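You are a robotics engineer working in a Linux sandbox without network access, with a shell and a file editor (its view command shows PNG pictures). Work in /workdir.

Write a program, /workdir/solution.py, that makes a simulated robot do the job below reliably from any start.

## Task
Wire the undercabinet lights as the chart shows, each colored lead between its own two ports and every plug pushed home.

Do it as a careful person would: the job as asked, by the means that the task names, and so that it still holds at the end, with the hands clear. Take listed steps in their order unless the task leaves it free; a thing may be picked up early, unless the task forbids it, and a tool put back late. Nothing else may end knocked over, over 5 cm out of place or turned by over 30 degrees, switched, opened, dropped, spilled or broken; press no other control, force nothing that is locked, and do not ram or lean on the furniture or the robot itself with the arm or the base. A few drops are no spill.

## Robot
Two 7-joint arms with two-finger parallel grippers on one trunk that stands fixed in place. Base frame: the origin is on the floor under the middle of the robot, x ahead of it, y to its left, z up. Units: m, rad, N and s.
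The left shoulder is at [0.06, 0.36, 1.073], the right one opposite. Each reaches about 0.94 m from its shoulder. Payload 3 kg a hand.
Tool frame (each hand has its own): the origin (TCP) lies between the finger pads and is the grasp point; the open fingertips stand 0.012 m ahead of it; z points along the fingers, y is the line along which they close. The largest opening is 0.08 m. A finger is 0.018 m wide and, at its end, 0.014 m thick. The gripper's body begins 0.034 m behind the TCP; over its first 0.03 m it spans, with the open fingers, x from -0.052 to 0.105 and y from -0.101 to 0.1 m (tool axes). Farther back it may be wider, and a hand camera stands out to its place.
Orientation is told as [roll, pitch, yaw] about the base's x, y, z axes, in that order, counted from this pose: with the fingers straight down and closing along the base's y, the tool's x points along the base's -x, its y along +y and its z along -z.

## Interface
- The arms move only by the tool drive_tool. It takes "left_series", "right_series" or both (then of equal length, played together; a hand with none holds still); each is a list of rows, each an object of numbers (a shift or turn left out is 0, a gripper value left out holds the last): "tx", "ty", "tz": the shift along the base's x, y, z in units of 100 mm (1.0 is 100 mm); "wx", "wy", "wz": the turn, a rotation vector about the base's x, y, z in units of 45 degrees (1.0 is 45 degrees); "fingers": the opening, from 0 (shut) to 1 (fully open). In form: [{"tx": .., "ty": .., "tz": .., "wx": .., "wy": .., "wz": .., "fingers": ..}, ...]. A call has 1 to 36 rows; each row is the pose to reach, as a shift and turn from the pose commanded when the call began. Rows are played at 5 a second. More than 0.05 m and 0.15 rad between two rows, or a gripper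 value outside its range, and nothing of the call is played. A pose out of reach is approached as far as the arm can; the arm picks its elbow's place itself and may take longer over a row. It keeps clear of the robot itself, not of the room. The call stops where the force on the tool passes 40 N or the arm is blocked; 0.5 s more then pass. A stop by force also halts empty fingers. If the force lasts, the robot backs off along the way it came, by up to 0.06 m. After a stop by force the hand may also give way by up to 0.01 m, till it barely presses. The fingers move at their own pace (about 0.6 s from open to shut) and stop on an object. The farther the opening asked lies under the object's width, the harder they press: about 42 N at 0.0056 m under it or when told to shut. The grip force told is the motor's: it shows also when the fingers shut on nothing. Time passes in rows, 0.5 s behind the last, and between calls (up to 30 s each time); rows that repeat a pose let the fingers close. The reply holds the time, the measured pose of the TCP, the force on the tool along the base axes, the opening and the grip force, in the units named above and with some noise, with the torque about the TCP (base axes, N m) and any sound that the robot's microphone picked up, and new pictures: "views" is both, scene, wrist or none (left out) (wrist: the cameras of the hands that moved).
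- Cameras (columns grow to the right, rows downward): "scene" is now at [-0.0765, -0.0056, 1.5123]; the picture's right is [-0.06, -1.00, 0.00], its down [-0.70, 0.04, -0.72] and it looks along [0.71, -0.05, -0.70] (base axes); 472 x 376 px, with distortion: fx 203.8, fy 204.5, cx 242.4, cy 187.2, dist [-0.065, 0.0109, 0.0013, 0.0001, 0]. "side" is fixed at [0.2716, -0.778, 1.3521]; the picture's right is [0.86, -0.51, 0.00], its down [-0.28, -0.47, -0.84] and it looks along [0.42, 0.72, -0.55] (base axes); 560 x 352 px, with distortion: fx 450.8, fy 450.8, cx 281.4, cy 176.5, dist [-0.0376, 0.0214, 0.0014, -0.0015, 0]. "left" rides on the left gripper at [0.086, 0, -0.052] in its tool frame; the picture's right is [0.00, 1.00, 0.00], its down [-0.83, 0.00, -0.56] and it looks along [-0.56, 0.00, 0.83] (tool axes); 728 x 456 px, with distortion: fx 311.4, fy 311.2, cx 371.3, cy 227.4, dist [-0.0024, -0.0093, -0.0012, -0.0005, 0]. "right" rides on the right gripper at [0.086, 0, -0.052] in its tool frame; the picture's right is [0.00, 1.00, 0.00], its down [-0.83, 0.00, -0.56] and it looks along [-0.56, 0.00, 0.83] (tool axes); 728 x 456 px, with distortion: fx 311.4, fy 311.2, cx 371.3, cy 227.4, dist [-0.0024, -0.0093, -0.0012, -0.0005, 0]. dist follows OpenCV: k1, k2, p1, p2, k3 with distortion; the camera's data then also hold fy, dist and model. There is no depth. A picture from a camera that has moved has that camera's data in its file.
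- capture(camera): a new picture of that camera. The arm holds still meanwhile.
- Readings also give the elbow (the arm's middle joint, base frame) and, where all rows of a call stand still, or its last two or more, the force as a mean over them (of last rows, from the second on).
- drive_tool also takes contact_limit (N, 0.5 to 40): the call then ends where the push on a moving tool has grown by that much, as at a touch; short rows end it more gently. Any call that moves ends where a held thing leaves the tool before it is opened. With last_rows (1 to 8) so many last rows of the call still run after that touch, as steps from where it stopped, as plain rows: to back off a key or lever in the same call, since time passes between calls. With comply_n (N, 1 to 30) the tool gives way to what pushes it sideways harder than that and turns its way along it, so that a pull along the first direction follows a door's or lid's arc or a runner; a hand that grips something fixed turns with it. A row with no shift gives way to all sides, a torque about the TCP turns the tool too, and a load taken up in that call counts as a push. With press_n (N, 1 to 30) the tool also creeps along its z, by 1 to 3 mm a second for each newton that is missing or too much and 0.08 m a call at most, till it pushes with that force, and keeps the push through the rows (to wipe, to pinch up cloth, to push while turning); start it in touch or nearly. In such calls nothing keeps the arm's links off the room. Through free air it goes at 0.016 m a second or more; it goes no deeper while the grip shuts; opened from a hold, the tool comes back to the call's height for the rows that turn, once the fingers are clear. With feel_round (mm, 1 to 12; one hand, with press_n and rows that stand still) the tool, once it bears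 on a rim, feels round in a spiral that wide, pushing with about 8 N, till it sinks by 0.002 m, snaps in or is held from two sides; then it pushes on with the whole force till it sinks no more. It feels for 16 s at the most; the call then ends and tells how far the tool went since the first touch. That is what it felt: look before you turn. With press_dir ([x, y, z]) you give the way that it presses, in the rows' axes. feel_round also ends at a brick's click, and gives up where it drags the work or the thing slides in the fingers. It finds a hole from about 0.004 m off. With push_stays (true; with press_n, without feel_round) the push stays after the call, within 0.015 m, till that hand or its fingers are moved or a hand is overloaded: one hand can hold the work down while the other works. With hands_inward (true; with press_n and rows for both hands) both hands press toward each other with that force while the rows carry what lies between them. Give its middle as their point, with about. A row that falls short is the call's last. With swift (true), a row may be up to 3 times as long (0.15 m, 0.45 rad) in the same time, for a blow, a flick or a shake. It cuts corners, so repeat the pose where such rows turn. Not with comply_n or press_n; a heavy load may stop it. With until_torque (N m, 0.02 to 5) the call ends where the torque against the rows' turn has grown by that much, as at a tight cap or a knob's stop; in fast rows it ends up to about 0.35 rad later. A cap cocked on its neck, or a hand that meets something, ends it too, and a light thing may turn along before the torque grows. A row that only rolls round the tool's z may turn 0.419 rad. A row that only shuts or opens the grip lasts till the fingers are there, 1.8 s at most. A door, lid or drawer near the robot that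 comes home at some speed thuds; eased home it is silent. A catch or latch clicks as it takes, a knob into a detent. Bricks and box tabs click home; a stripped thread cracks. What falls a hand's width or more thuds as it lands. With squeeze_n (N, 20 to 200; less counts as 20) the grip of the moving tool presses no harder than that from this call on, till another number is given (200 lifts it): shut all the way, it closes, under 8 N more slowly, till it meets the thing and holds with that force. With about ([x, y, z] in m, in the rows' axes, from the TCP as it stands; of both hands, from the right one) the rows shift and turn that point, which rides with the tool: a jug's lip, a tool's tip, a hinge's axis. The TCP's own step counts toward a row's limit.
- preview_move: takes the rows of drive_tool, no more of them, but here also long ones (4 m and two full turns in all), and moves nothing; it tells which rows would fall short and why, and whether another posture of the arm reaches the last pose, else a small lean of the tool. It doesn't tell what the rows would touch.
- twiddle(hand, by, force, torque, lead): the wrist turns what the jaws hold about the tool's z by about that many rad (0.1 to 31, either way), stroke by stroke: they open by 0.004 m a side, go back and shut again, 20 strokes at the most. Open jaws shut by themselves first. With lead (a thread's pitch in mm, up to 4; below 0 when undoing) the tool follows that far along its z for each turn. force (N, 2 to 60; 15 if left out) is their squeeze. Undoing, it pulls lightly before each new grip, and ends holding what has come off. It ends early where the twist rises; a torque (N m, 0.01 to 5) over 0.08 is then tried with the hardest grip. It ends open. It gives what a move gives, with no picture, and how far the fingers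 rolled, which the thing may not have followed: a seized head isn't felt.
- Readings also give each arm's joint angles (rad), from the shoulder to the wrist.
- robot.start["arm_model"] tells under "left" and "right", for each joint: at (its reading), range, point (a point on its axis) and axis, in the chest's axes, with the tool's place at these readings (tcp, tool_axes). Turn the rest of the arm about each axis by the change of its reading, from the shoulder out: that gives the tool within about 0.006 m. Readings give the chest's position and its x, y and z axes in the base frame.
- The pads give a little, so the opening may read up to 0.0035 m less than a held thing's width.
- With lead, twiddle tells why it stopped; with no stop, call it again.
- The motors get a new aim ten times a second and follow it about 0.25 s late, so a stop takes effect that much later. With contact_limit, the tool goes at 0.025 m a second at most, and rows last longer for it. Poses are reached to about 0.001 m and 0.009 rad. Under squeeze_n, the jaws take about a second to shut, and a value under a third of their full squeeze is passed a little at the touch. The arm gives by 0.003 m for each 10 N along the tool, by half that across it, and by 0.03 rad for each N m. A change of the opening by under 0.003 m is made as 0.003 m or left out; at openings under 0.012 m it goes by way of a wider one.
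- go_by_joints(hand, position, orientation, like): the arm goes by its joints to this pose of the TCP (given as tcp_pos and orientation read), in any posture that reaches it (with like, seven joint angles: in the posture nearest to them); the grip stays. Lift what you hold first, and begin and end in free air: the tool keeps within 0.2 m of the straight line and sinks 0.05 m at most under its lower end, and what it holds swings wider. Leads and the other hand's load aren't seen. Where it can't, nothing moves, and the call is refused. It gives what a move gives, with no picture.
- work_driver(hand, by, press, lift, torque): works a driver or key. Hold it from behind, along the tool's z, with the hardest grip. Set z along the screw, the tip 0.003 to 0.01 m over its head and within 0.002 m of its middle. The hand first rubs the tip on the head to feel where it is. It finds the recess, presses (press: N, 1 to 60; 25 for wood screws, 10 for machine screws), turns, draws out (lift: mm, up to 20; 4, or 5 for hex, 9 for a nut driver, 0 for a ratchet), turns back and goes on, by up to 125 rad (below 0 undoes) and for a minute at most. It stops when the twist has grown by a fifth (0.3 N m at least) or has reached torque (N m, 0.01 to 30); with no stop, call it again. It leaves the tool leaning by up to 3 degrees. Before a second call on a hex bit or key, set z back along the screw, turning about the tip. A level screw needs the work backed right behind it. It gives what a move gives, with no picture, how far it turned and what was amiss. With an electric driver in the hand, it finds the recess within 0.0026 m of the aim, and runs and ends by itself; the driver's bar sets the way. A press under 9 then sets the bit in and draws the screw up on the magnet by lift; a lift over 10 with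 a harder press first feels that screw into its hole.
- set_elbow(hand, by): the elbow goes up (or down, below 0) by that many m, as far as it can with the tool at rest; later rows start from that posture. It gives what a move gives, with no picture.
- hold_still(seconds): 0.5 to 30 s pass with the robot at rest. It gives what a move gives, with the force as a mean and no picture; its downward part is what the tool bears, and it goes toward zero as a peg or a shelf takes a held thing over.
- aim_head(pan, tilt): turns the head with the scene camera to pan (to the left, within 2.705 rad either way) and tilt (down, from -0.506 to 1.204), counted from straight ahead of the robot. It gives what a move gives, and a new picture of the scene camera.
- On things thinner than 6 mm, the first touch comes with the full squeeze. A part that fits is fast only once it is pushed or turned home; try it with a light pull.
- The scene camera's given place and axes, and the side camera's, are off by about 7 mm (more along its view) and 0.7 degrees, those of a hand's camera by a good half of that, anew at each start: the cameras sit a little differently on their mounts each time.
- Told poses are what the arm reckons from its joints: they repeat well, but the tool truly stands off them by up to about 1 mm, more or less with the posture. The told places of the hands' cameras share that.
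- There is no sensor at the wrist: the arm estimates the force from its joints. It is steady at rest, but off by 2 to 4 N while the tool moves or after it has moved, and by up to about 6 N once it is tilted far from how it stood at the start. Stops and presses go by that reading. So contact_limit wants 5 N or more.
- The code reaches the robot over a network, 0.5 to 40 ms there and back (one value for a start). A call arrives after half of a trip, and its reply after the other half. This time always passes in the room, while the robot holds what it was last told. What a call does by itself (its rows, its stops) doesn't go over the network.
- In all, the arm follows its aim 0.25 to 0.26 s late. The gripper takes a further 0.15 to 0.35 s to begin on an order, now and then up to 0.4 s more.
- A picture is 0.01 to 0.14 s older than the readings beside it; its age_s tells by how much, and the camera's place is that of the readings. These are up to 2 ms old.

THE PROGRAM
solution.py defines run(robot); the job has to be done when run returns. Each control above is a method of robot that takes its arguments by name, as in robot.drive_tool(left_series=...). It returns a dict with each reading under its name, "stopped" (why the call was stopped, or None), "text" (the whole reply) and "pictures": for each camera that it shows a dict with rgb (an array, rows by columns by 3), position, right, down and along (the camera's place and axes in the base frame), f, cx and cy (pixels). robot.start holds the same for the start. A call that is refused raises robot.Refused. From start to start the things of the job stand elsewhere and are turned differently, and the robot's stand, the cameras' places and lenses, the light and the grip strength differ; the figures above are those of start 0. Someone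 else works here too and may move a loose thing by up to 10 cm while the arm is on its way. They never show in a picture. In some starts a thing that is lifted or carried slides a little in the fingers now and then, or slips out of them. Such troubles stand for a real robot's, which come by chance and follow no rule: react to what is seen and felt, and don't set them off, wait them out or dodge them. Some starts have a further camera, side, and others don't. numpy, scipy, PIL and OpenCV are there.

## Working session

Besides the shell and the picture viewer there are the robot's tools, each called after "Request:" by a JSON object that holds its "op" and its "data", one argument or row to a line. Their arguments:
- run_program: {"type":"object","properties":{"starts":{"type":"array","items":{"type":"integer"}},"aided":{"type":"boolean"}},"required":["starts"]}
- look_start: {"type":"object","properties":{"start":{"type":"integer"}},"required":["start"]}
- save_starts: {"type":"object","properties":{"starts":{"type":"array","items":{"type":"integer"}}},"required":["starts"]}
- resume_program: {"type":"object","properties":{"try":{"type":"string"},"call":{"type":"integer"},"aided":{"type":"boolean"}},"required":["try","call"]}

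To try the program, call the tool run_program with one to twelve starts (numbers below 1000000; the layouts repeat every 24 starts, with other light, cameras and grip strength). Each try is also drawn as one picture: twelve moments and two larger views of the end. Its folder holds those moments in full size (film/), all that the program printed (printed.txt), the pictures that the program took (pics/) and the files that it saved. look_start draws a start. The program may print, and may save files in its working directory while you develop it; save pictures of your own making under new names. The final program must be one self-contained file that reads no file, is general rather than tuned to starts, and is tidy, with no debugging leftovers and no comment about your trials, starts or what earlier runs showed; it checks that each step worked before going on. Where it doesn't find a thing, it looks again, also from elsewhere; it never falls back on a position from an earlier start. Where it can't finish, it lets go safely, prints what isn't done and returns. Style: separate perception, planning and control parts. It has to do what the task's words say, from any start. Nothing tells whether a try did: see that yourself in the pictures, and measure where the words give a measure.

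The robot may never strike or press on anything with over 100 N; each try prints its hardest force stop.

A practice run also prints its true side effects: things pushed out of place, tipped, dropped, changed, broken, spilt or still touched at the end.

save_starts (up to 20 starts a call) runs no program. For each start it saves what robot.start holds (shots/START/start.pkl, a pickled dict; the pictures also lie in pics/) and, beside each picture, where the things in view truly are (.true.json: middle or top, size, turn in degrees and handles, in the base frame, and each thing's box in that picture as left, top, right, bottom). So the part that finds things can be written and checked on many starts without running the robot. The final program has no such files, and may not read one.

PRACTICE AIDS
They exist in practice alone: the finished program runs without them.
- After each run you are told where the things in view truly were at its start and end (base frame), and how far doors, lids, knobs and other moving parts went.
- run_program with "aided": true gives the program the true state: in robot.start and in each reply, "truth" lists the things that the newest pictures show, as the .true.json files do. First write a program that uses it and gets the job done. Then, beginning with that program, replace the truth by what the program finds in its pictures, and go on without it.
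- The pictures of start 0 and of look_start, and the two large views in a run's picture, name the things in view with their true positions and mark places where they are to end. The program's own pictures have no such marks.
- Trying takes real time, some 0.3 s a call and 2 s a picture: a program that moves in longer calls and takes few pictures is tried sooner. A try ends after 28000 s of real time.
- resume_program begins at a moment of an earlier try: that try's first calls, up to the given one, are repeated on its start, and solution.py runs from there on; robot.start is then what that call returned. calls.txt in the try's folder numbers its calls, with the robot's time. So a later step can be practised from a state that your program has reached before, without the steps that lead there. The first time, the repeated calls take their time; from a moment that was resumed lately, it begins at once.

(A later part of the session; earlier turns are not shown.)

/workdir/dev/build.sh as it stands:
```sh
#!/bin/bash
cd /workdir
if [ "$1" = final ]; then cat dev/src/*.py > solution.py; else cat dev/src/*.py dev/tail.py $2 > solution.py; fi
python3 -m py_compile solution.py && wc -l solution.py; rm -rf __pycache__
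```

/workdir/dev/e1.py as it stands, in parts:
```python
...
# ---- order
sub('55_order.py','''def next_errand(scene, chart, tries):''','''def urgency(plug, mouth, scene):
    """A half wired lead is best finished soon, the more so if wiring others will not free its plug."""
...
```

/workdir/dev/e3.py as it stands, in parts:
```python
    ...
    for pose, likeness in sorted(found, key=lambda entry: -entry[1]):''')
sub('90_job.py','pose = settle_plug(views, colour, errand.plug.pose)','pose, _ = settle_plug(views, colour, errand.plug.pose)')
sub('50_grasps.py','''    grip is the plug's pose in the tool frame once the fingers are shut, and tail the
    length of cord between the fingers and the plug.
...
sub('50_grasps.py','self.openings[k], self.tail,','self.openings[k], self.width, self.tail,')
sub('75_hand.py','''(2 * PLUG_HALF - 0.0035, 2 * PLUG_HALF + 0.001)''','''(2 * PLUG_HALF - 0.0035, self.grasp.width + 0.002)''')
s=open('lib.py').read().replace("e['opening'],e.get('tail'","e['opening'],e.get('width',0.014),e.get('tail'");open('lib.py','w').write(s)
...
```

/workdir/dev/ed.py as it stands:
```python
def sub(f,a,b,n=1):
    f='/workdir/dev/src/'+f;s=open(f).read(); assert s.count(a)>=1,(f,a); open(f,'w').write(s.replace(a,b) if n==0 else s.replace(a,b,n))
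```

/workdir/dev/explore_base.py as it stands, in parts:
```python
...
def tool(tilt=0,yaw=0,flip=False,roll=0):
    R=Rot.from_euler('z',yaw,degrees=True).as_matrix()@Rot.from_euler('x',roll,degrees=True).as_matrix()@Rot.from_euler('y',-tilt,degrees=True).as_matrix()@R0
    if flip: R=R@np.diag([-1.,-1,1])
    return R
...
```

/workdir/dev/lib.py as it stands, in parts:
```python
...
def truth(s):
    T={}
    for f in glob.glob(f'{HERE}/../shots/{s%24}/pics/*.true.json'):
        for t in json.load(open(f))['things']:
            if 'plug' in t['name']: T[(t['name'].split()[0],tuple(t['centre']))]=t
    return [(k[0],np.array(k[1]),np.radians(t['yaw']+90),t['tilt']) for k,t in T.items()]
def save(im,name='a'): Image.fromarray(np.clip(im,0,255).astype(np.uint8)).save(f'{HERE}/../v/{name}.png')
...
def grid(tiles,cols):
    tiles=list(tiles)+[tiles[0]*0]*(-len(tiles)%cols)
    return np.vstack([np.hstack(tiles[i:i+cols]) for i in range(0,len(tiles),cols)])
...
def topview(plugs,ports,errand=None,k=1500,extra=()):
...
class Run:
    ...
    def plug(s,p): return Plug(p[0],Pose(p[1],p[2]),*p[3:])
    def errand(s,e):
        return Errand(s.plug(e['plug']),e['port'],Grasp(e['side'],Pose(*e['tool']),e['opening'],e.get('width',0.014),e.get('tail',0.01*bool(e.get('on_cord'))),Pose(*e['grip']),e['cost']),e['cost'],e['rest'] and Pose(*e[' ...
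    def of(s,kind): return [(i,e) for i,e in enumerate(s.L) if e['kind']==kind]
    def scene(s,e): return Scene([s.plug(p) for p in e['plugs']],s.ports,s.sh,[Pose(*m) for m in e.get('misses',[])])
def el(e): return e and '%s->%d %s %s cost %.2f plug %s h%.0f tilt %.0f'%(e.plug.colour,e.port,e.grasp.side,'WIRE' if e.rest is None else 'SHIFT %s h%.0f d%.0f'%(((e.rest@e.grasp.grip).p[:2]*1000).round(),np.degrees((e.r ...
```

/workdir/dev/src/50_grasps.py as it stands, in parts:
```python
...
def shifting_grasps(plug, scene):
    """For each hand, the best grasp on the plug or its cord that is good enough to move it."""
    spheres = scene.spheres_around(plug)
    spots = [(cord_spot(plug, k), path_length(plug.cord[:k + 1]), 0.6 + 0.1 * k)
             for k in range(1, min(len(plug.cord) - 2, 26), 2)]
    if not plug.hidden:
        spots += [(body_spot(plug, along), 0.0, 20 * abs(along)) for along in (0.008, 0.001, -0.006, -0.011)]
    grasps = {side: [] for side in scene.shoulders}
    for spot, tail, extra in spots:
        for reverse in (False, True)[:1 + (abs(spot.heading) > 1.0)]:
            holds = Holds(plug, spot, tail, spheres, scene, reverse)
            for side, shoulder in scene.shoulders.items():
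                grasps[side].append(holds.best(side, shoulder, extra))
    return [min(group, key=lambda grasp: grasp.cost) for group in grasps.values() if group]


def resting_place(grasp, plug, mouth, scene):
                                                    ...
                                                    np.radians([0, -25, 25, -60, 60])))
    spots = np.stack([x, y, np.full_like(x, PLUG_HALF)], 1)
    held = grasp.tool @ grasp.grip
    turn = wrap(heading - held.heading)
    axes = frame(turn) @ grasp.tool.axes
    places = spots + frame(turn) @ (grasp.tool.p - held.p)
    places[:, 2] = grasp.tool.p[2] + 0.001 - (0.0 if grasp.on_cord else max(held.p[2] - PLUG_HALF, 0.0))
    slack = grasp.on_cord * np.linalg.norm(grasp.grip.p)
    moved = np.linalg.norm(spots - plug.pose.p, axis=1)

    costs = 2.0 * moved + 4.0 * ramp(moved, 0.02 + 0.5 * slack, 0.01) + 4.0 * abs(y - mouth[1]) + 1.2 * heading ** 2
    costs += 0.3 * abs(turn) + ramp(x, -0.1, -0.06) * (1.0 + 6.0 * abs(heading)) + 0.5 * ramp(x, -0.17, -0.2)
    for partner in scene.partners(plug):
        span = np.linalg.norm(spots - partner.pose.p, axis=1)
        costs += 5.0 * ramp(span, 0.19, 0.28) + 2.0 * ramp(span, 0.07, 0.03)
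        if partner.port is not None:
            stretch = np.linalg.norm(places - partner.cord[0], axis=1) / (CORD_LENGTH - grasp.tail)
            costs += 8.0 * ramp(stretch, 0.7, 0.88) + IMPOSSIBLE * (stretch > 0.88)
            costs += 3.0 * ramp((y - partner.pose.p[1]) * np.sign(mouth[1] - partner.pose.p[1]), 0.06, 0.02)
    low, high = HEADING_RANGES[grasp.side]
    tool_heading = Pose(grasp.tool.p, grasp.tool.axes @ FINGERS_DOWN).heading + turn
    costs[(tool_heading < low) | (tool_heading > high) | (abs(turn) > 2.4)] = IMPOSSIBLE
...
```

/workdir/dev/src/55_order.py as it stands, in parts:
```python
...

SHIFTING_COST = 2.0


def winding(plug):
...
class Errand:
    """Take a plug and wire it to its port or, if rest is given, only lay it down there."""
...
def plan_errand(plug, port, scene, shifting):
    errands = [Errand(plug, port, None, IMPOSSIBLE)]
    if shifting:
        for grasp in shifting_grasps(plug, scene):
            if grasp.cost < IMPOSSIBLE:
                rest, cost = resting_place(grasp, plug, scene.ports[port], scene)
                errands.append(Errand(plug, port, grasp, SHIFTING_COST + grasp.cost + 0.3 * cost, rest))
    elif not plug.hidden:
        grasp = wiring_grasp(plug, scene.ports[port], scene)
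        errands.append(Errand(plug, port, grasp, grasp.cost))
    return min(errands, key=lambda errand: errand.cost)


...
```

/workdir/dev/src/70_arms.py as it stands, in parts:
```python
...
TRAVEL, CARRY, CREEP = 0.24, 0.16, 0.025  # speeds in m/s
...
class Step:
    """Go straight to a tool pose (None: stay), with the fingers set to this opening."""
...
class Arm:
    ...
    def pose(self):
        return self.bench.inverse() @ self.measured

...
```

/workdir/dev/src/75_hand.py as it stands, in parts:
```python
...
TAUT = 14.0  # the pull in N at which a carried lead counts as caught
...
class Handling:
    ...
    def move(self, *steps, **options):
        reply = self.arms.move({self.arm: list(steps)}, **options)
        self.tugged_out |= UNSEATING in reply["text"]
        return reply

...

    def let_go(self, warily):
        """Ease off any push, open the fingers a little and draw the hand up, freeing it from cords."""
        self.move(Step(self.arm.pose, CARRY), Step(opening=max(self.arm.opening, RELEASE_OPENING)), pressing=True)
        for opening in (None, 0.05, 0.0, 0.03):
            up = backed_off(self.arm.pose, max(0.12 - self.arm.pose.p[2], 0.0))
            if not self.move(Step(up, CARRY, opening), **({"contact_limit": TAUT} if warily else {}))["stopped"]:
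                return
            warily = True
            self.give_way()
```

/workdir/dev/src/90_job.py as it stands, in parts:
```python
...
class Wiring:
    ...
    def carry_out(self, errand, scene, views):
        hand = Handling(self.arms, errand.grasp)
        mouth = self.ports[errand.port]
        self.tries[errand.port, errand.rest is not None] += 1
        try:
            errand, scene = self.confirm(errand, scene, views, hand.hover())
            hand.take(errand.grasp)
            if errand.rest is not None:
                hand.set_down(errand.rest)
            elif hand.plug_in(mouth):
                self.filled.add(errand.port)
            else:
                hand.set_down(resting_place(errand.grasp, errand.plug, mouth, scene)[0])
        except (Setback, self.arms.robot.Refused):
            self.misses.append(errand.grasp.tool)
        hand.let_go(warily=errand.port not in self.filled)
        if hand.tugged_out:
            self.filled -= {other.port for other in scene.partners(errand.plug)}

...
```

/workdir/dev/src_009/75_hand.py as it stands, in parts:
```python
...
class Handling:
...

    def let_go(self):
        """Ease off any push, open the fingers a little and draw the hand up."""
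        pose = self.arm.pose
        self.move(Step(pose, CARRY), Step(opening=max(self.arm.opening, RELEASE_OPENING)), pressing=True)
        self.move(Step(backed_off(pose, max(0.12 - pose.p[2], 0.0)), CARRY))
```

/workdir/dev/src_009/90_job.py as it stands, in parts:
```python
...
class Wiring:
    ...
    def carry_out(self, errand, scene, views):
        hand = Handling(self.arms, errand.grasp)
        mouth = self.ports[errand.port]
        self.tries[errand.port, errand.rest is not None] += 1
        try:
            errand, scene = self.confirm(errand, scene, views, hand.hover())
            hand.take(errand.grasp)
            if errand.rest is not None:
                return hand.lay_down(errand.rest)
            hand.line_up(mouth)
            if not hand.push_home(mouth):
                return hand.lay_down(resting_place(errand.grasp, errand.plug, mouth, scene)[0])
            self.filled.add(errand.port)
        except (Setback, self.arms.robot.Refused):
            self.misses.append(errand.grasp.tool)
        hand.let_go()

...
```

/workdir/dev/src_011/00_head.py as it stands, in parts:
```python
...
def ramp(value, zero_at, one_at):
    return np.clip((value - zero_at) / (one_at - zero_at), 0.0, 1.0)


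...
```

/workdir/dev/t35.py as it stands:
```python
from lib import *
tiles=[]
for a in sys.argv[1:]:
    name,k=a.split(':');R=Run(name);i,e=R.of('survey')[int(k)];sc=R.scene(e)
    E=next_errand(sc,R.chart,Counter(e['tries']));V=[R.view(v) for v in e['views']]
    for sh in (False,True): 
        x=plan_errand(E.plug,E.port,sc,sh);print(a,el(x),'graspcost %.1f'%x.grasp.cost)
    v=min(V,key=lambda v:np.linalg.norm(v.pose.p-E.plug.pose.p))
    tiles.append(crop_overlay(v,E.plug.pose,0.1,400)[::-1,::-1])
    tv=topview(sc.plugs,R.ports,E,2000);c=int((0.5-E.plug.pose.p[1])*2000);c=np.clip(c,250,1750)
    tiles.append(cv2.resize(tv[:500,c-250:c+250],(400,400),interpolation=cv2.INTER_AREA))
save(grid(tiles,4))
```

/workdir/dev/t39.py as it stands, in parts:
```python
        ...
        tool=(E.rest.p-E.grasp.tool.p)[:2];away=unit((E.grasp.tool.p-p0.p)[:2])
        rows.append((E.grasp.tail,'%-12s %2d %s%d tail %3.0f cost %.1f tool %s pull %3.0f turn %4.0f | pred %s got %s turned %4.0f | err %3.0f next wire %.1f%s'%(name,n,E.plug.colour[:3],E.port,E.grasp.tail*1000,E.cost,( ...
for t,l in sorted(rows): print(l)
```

```bash
cd /workdir/dev && python3 - <<'EOF'
from ed import sub
sub('50_grasps.py','''    costs += 0.3 * abs(turn) + ramp(x, -0.1, -0.06) * (1.0 + 6.0 * abs(heading)) + 0.5 * ramp(x, -0.17, -0.2)
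''','''    costs += 0.3 * abs(turn) + ramp(x, -0.1, -0.06) * (1.0 + 6.0 * abs(heading)) + 0.5 * ramp(x, -0.17, -0.2)
    costs += ramp(grasp.tail, 0.04, 0.09) * (8.0 * ramp(pull, 0.06, 0.0) + 2.0 * abs(turn))
''')
sub('50_grasps.py','''    moved = np.linalg.norm(spots - plug.pose.p, axis=1)
''','''    moved = np.linalg.norm(spots - plug.pose.p, axis=1)
    pull = np.linalg.norm(places - plug.pose.p, axis=1) - np.linalg.norm(grasp.tool.p - plug.pose.p)
''')
sub('50_grasps.py','for k in range(1, min(len(plug.cord) - 2, 26), 2)]','for k in range(1, len(plug.cord) - 2, 2)]')
sub('55_order.py','''        errands.append(Errand(plug, port, grasp, grasp.cost))''','''        errands.append(Errand(plug, port, grasp, grasp.cost + SNAGGING_COST * ramp(grasp.cost, 4.5, 6.0)))''')
sub('55_order.py','''SHIFTING_COST = 2.0
''','''SHIFTING_COST = 2.0
SNAGGING_COST = 3.0  # for a grasp that is likely to carry another cord along to the port
''')
sub('75_hand.py','''    def let_go(self, warily):''','''    def let_go(self):''')
sub('75_hand.py','''            if not self.move(Step(up, CARRY, opening), **({"contact_limit": TAUT} if warily else {}))["stopped"]:
                return
            warily = True
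''','''            if not self.move(Step(up, CARRY, opening), contact_limit=TAUT)["stopped"]:
                return
''')
sub('90_job.py','hand.let_go(warily=errand.port not in self.filled)','hand.let_go()')
EOF
python3 t35.py 012_start23:5 012_start23:6 012_start19:12 011_start17:12 012_start1:13 011_start8:12 011_start15:11 011_start6:12
cat > t40.py <<'EOF'
from lib import *
for d in sys.argv[1:]:
    name=d.split('/')[-1];R=Run(name);s=int(name.split('start')[1]);T0=truth(s)
    S=R.of('survey');o=[]
    T=[(x['name'].split()[0],np.array(x['centre'])) for x in S[0][1]['truth'] if 'plug' in x['name']]
    for c,p in T:
        dd=min([np.linalg.norm(p-t[1]) for t in T0 if t[0]==c] or [0])
        if dd>0.01: o.append('setup %s %.0f'%(c,dd*1000))
    for n in range(1,len(S)):
        a,b=S[n-1][1],S[n][1];E=R.errand(a['errand'])
        for p in map(R.plug,b['plugs']):
            if p.colour==E.plug.colour or p.hidden: continue
            q=min((q for q in map(R.plug,a['plugs']) if q.colour==p.colour),key=lambda q:np.linalg.norm(q.pose.p-p.pose.p))
            dd=np.linalg.norm(q.pose.p-p.pose.p)
            lead=np.vstack([x.cord for x in map(R.plug,a['plugs']+b['plugs']) if x.colour==E.plug.colour])
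            mine=np.vstack([x.cord for x in map(R.plug,a['plugs']) if x.colour==p.colour])
            gap=np.linalg.norm(lead[:,None,:2]-mine[:,:2],axis=-1).min()
            if dd>0.02 and gap>0.02: o.append('%d %s %.0f'%(n,p.colour,dd*1000))
    print(name,o)
EOF
python3 t40.py ../runs/011* ../runs/012*
```

```text
012_start23:5 black->4 right WIRE cost 0.87 plug [-65. -63.   7.] h20 tilt 24 graspcost 0.9
012_start23:5 black->4 right SHIFT [-140.  -33.] h0 d8 cost 2.35 plug [-65. -63.   7.] h20 tilt 12 graspcost 0.1
012_start23:6 black->4 right WIRE cost 0.87 plug [-65. -63.   7.] h20 tilt 24 graspcost 0.9
012_start23:6 black->4 right SHIFT [-140.  -33.] h-0 d8 cost 2.35 plug [-65. -63.   7.] h20 tilt 12 graspcost 0.1
012_start19:12 red->0 left WIRE cost 9.35 plug [-77. 143.   7.] h-27 tilt 12 graspcost 6.3
012_start19:12 red->0 left SHIFT [-95. 278.] h-0 d99 cost 6.40 plug [-77. 143.   7.] h-27 tilt 11 graspcost 2.2
011_start17:12 red->0 left WIRE cost 10.64 plug [-63. 206.   7.] h53 tilt 12 graspcost 7.6
011_start17:12 red->0 right SHIFT [-155.  311.] h60 d110 cost 7.18 plug [-63. 206.   7.] h53 tilt 5 graspcost 2.8
012_start1:13 black->4 right WIRE cost 9.62 plug [-66.  30.   7.] h6 tilt 18 graspcost 6.6
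012_start1:13 black->4 right SHIFT [-140.  120.] h60 d127 cost 9.12 plug [-66.  30.   7.] h6 tilt 4 graspcost 2.9
011_start10 []
011_start11 []
011_start15 []
011_start16 []
011_start17 []
011_start6 ['6 green 34', '7 green 112']
011_start7 []
011_start8 []
012_start0 []
012_start1 []
012_start18 ['6 yellow 57', '7 yellow 25', '9 yellow 55', '11 yellow 31']
012_start19 []
012_start20 []
012_start21 []
012_start22 []
012_start23 []Traceback (most recent call last):
  File "/workdir/dev/t35.py", line 7, in <module>
    x=plan_errand(E.plug,E.port,sc,sh);print(a,el(x),'graspcost %.1f'%x.grasp.cost)
                                               ~~^^^
  File "/workdir/dev/lib.py", line 70, in el
    def el(e): return e and '%s->%d %s %s cost %.2f plug %s h%.0f tilt %.0f'%(e.plug.colour,e.port,e.grasp.side,'WIRE' if e.rest is None else 'SHIFT %s h%.0f d%.0f'%(((e.rest@e.grasp.grip).p[:2]*1000).round(),np.degrees((e.rest@e.grasp.grip).heading),1000*np.linalg.norm(e.grasp.grip.p)),e.cost,(e.plug.pose.p*1000).round(),np.degrees(e.plug.pose.heading),np.degrees(np.arcsin(e.grasp.grip.axes[2,0])))
                                                                                                   ^^^^^^^^^^^^
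AttributeError: 'NoneType' object has no attribute 'side'
```

View /workdir/v/a.png

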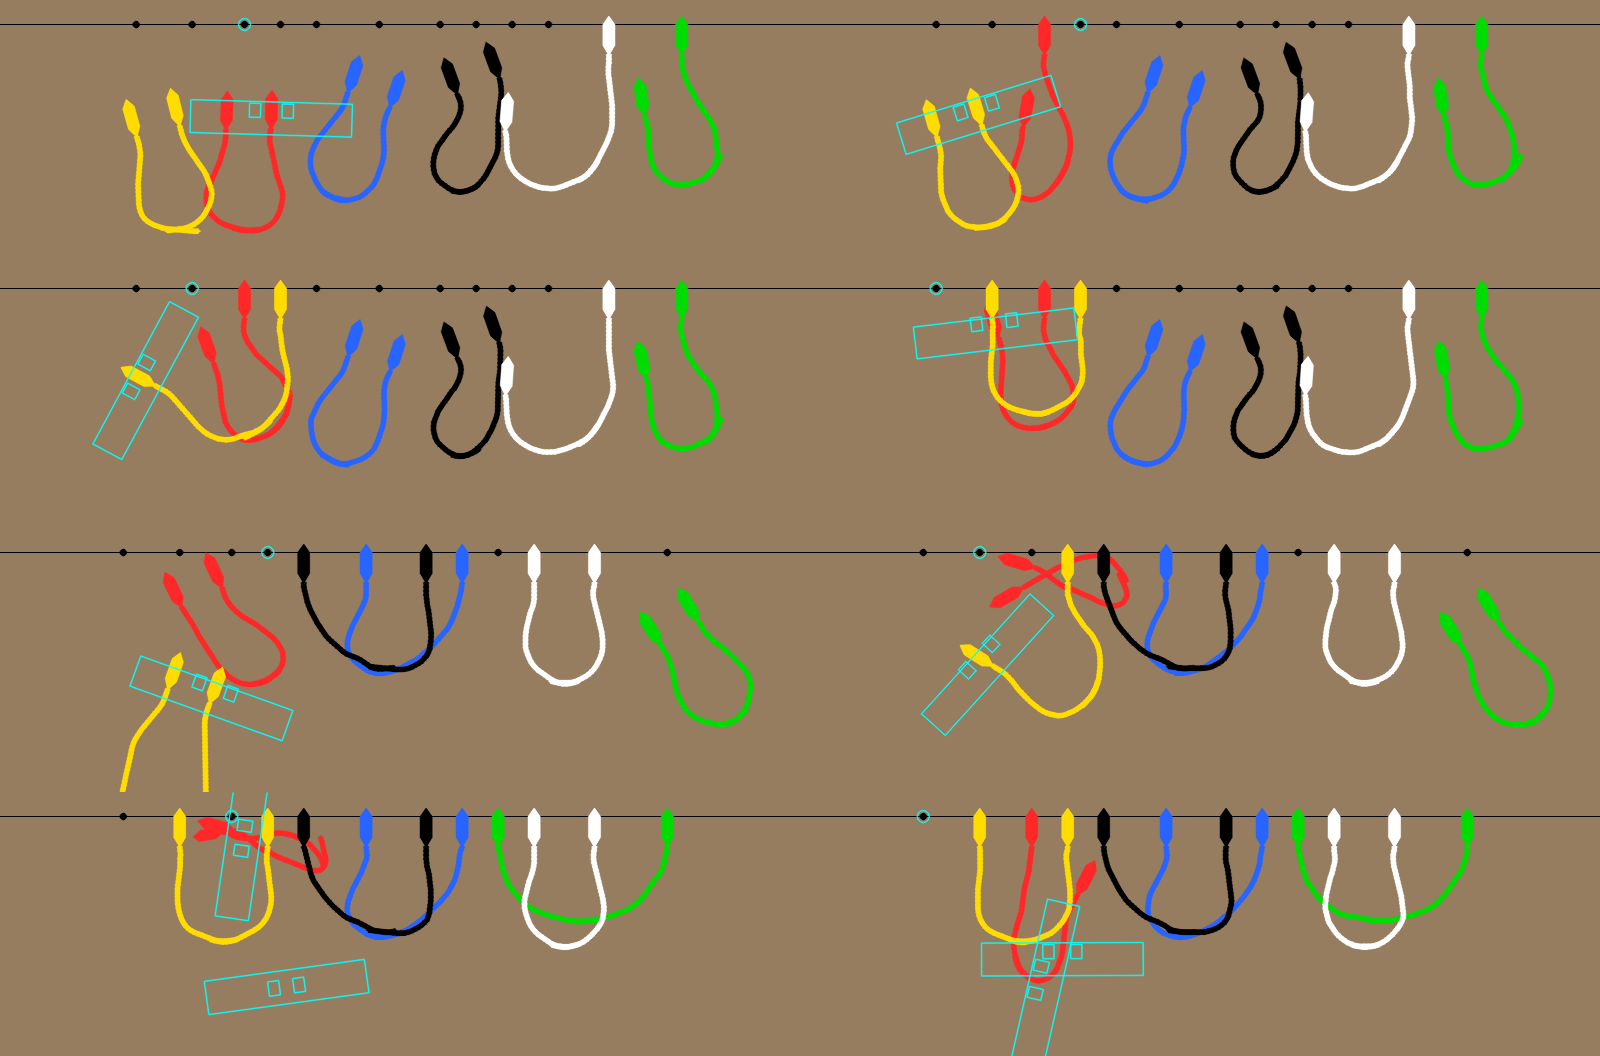

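```bash
cd /workdir/dev && cat > t35.py <<'EOF'
from lib import *
tiles=[]
for a in sys.argv[1:]:
    name,k=a.split(':');R=Run(name);i,e=R.of('survey')[int(k)];sc=R.scene(e);sc=replace(sc,misses=[])
    O=R.errand(e['errand']);p=min(sc.plugs,key=lambda p:np.linalg.norm(p.pose.p-O.plug.pose.p))
    t=time.time();E=plan_errand(p,O.port,sc,True);t=time.time()-t
    print(a,el(E),'graspcost %.1f tail %.0f pull %.0f'%(E.grasp.cost,E.grasp.tail*1000,1000*(np.linalg.norm(E.rest.p-p.pose.p)-np.linalg.norm(E.grasp.tool.p-p.pose.p))),'wire %.1f'%plan_errand(p,O.port,sc,False).cost,'%.1fs'%t)
    tv=topview(sc.plugs,R.ports,E,1600,extra=[np.array([E.grasp.tool.p,E.rest.p])]);c=int((0.5-E.plug.pose.p[1])*1600);c=np.clip(c,280,1320)
    tiles.append(cv2.resize(tv[:500,c-280:c+280],(420,375),interpolation=cv2.INTER_AREA))
save(grid(tiles,4))
EOF
python3 t35.py 012_start23:5 012_start23:6 012_start19:12 011_start17:12 012_start1:13 011_start8:12 011_start15:11 011_start6:12
```

```text
012_start23:5 red->0 left SHIFT [-110.  334.] h60 d120 cost 10.80 plug [-39. 259.   7.] h17 tilt 24 graspcost 5.9 tail 95 pull 28 wire 9.5 0.2s
012_start23:6 red->0 right SHIFT [-110.  351.] h60 d126 cost 8.41 plug [-64. 261.   7.] h18 tilt 9 graspcost 2.8 tail 105 pull -12 wire 9.3 0.1s
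012_start19:12 red->0 left SHIFT [-95. 278.] h-0 d99 cost 6.40 plug [-77. 143.   7.] h-27 tilt 11 graspcost 2.2 tail 75 pull 67 wire 9.3 0.2s
011_start17:12 red->0 right SHIFT [-155.  311.] h60 d110 cost 7.18 plug [-63. 206.   7.] h53 tilt 5 graspcost 2.8 tail 95 pull 25 wire 10.6 0.2s
012_start1:13 black->4 right SHIFT [-140.  120.] h60 d127 cost 9.12 plug [-66.  30.   7.] h6 tilt 4 graspcost 2.9 tail 115 pull -7 wire 9.6 0.2s
011_start8:12 black->6 right SHIFT [-110.  -47.] h-60 d139 cost 7.01 plug [ -51. -182.   22.] h-49 tilt -13 graspcost 3.4 tail 125 pull 147 wire 1000.0 0.2s
011_start15:11 white->10 right SHIFT [-170. -255.] h0 d7 cost 2.22 plug [-169. -240.   26.] h-6 tilt 12 graspcost 0.0 tail 0 pull 12 wire 0.3 0.1s
011_start6:12 red->0 left SHIFT [-110.  329.] h-0 d8 cost 8.37 plug [-51. 209.   7.] h-21 tilt 12 graspcost 6.3 tail 0 pull 126 wire 9.4 0.2s
```

View /workdir/v/a.png

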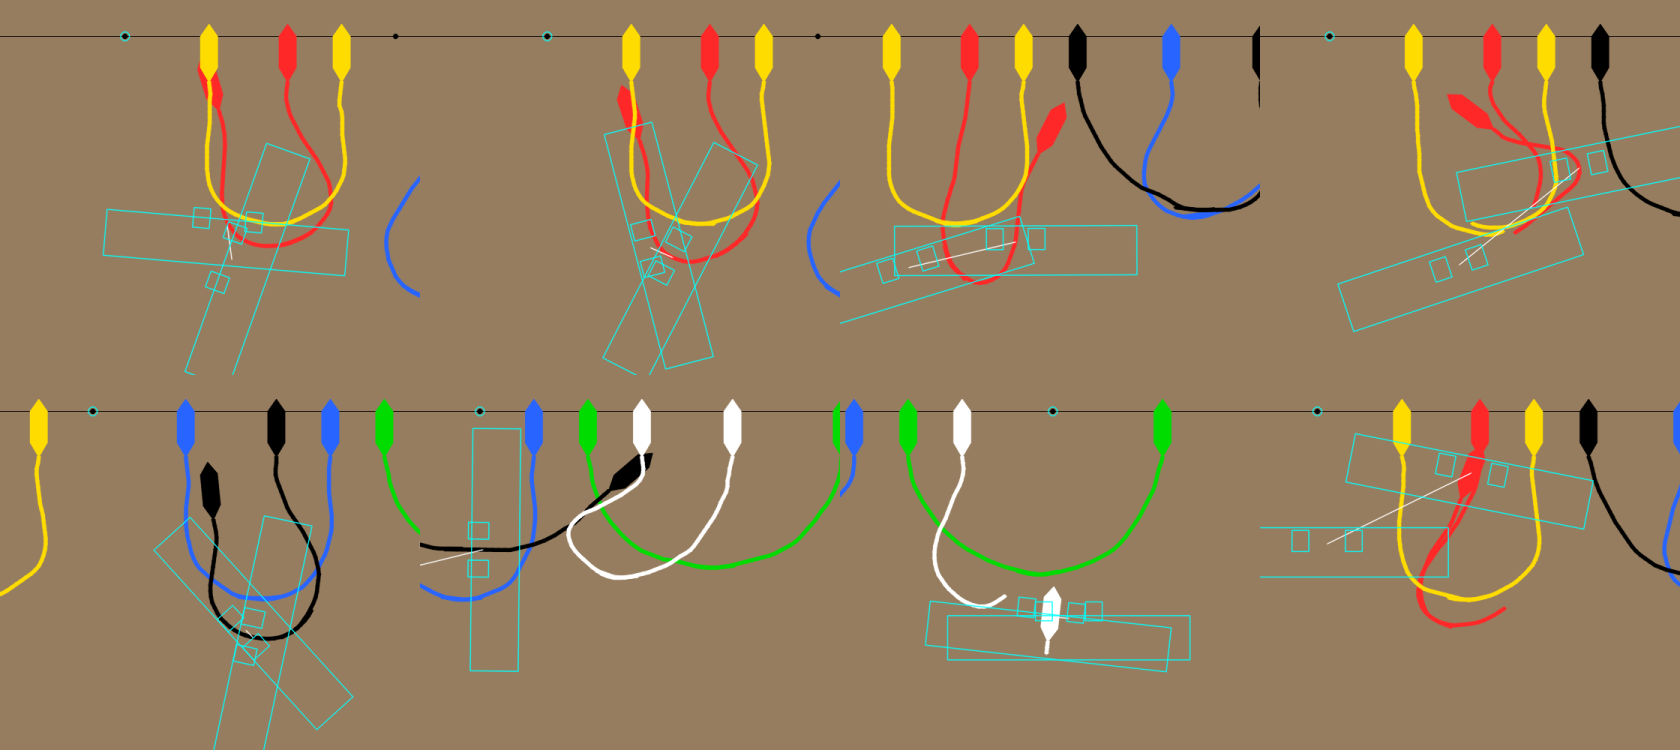

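```bash
cd /workdir/dev && cp -r src src_013 && ./build.sh
```

```text
1753 solution.py
```

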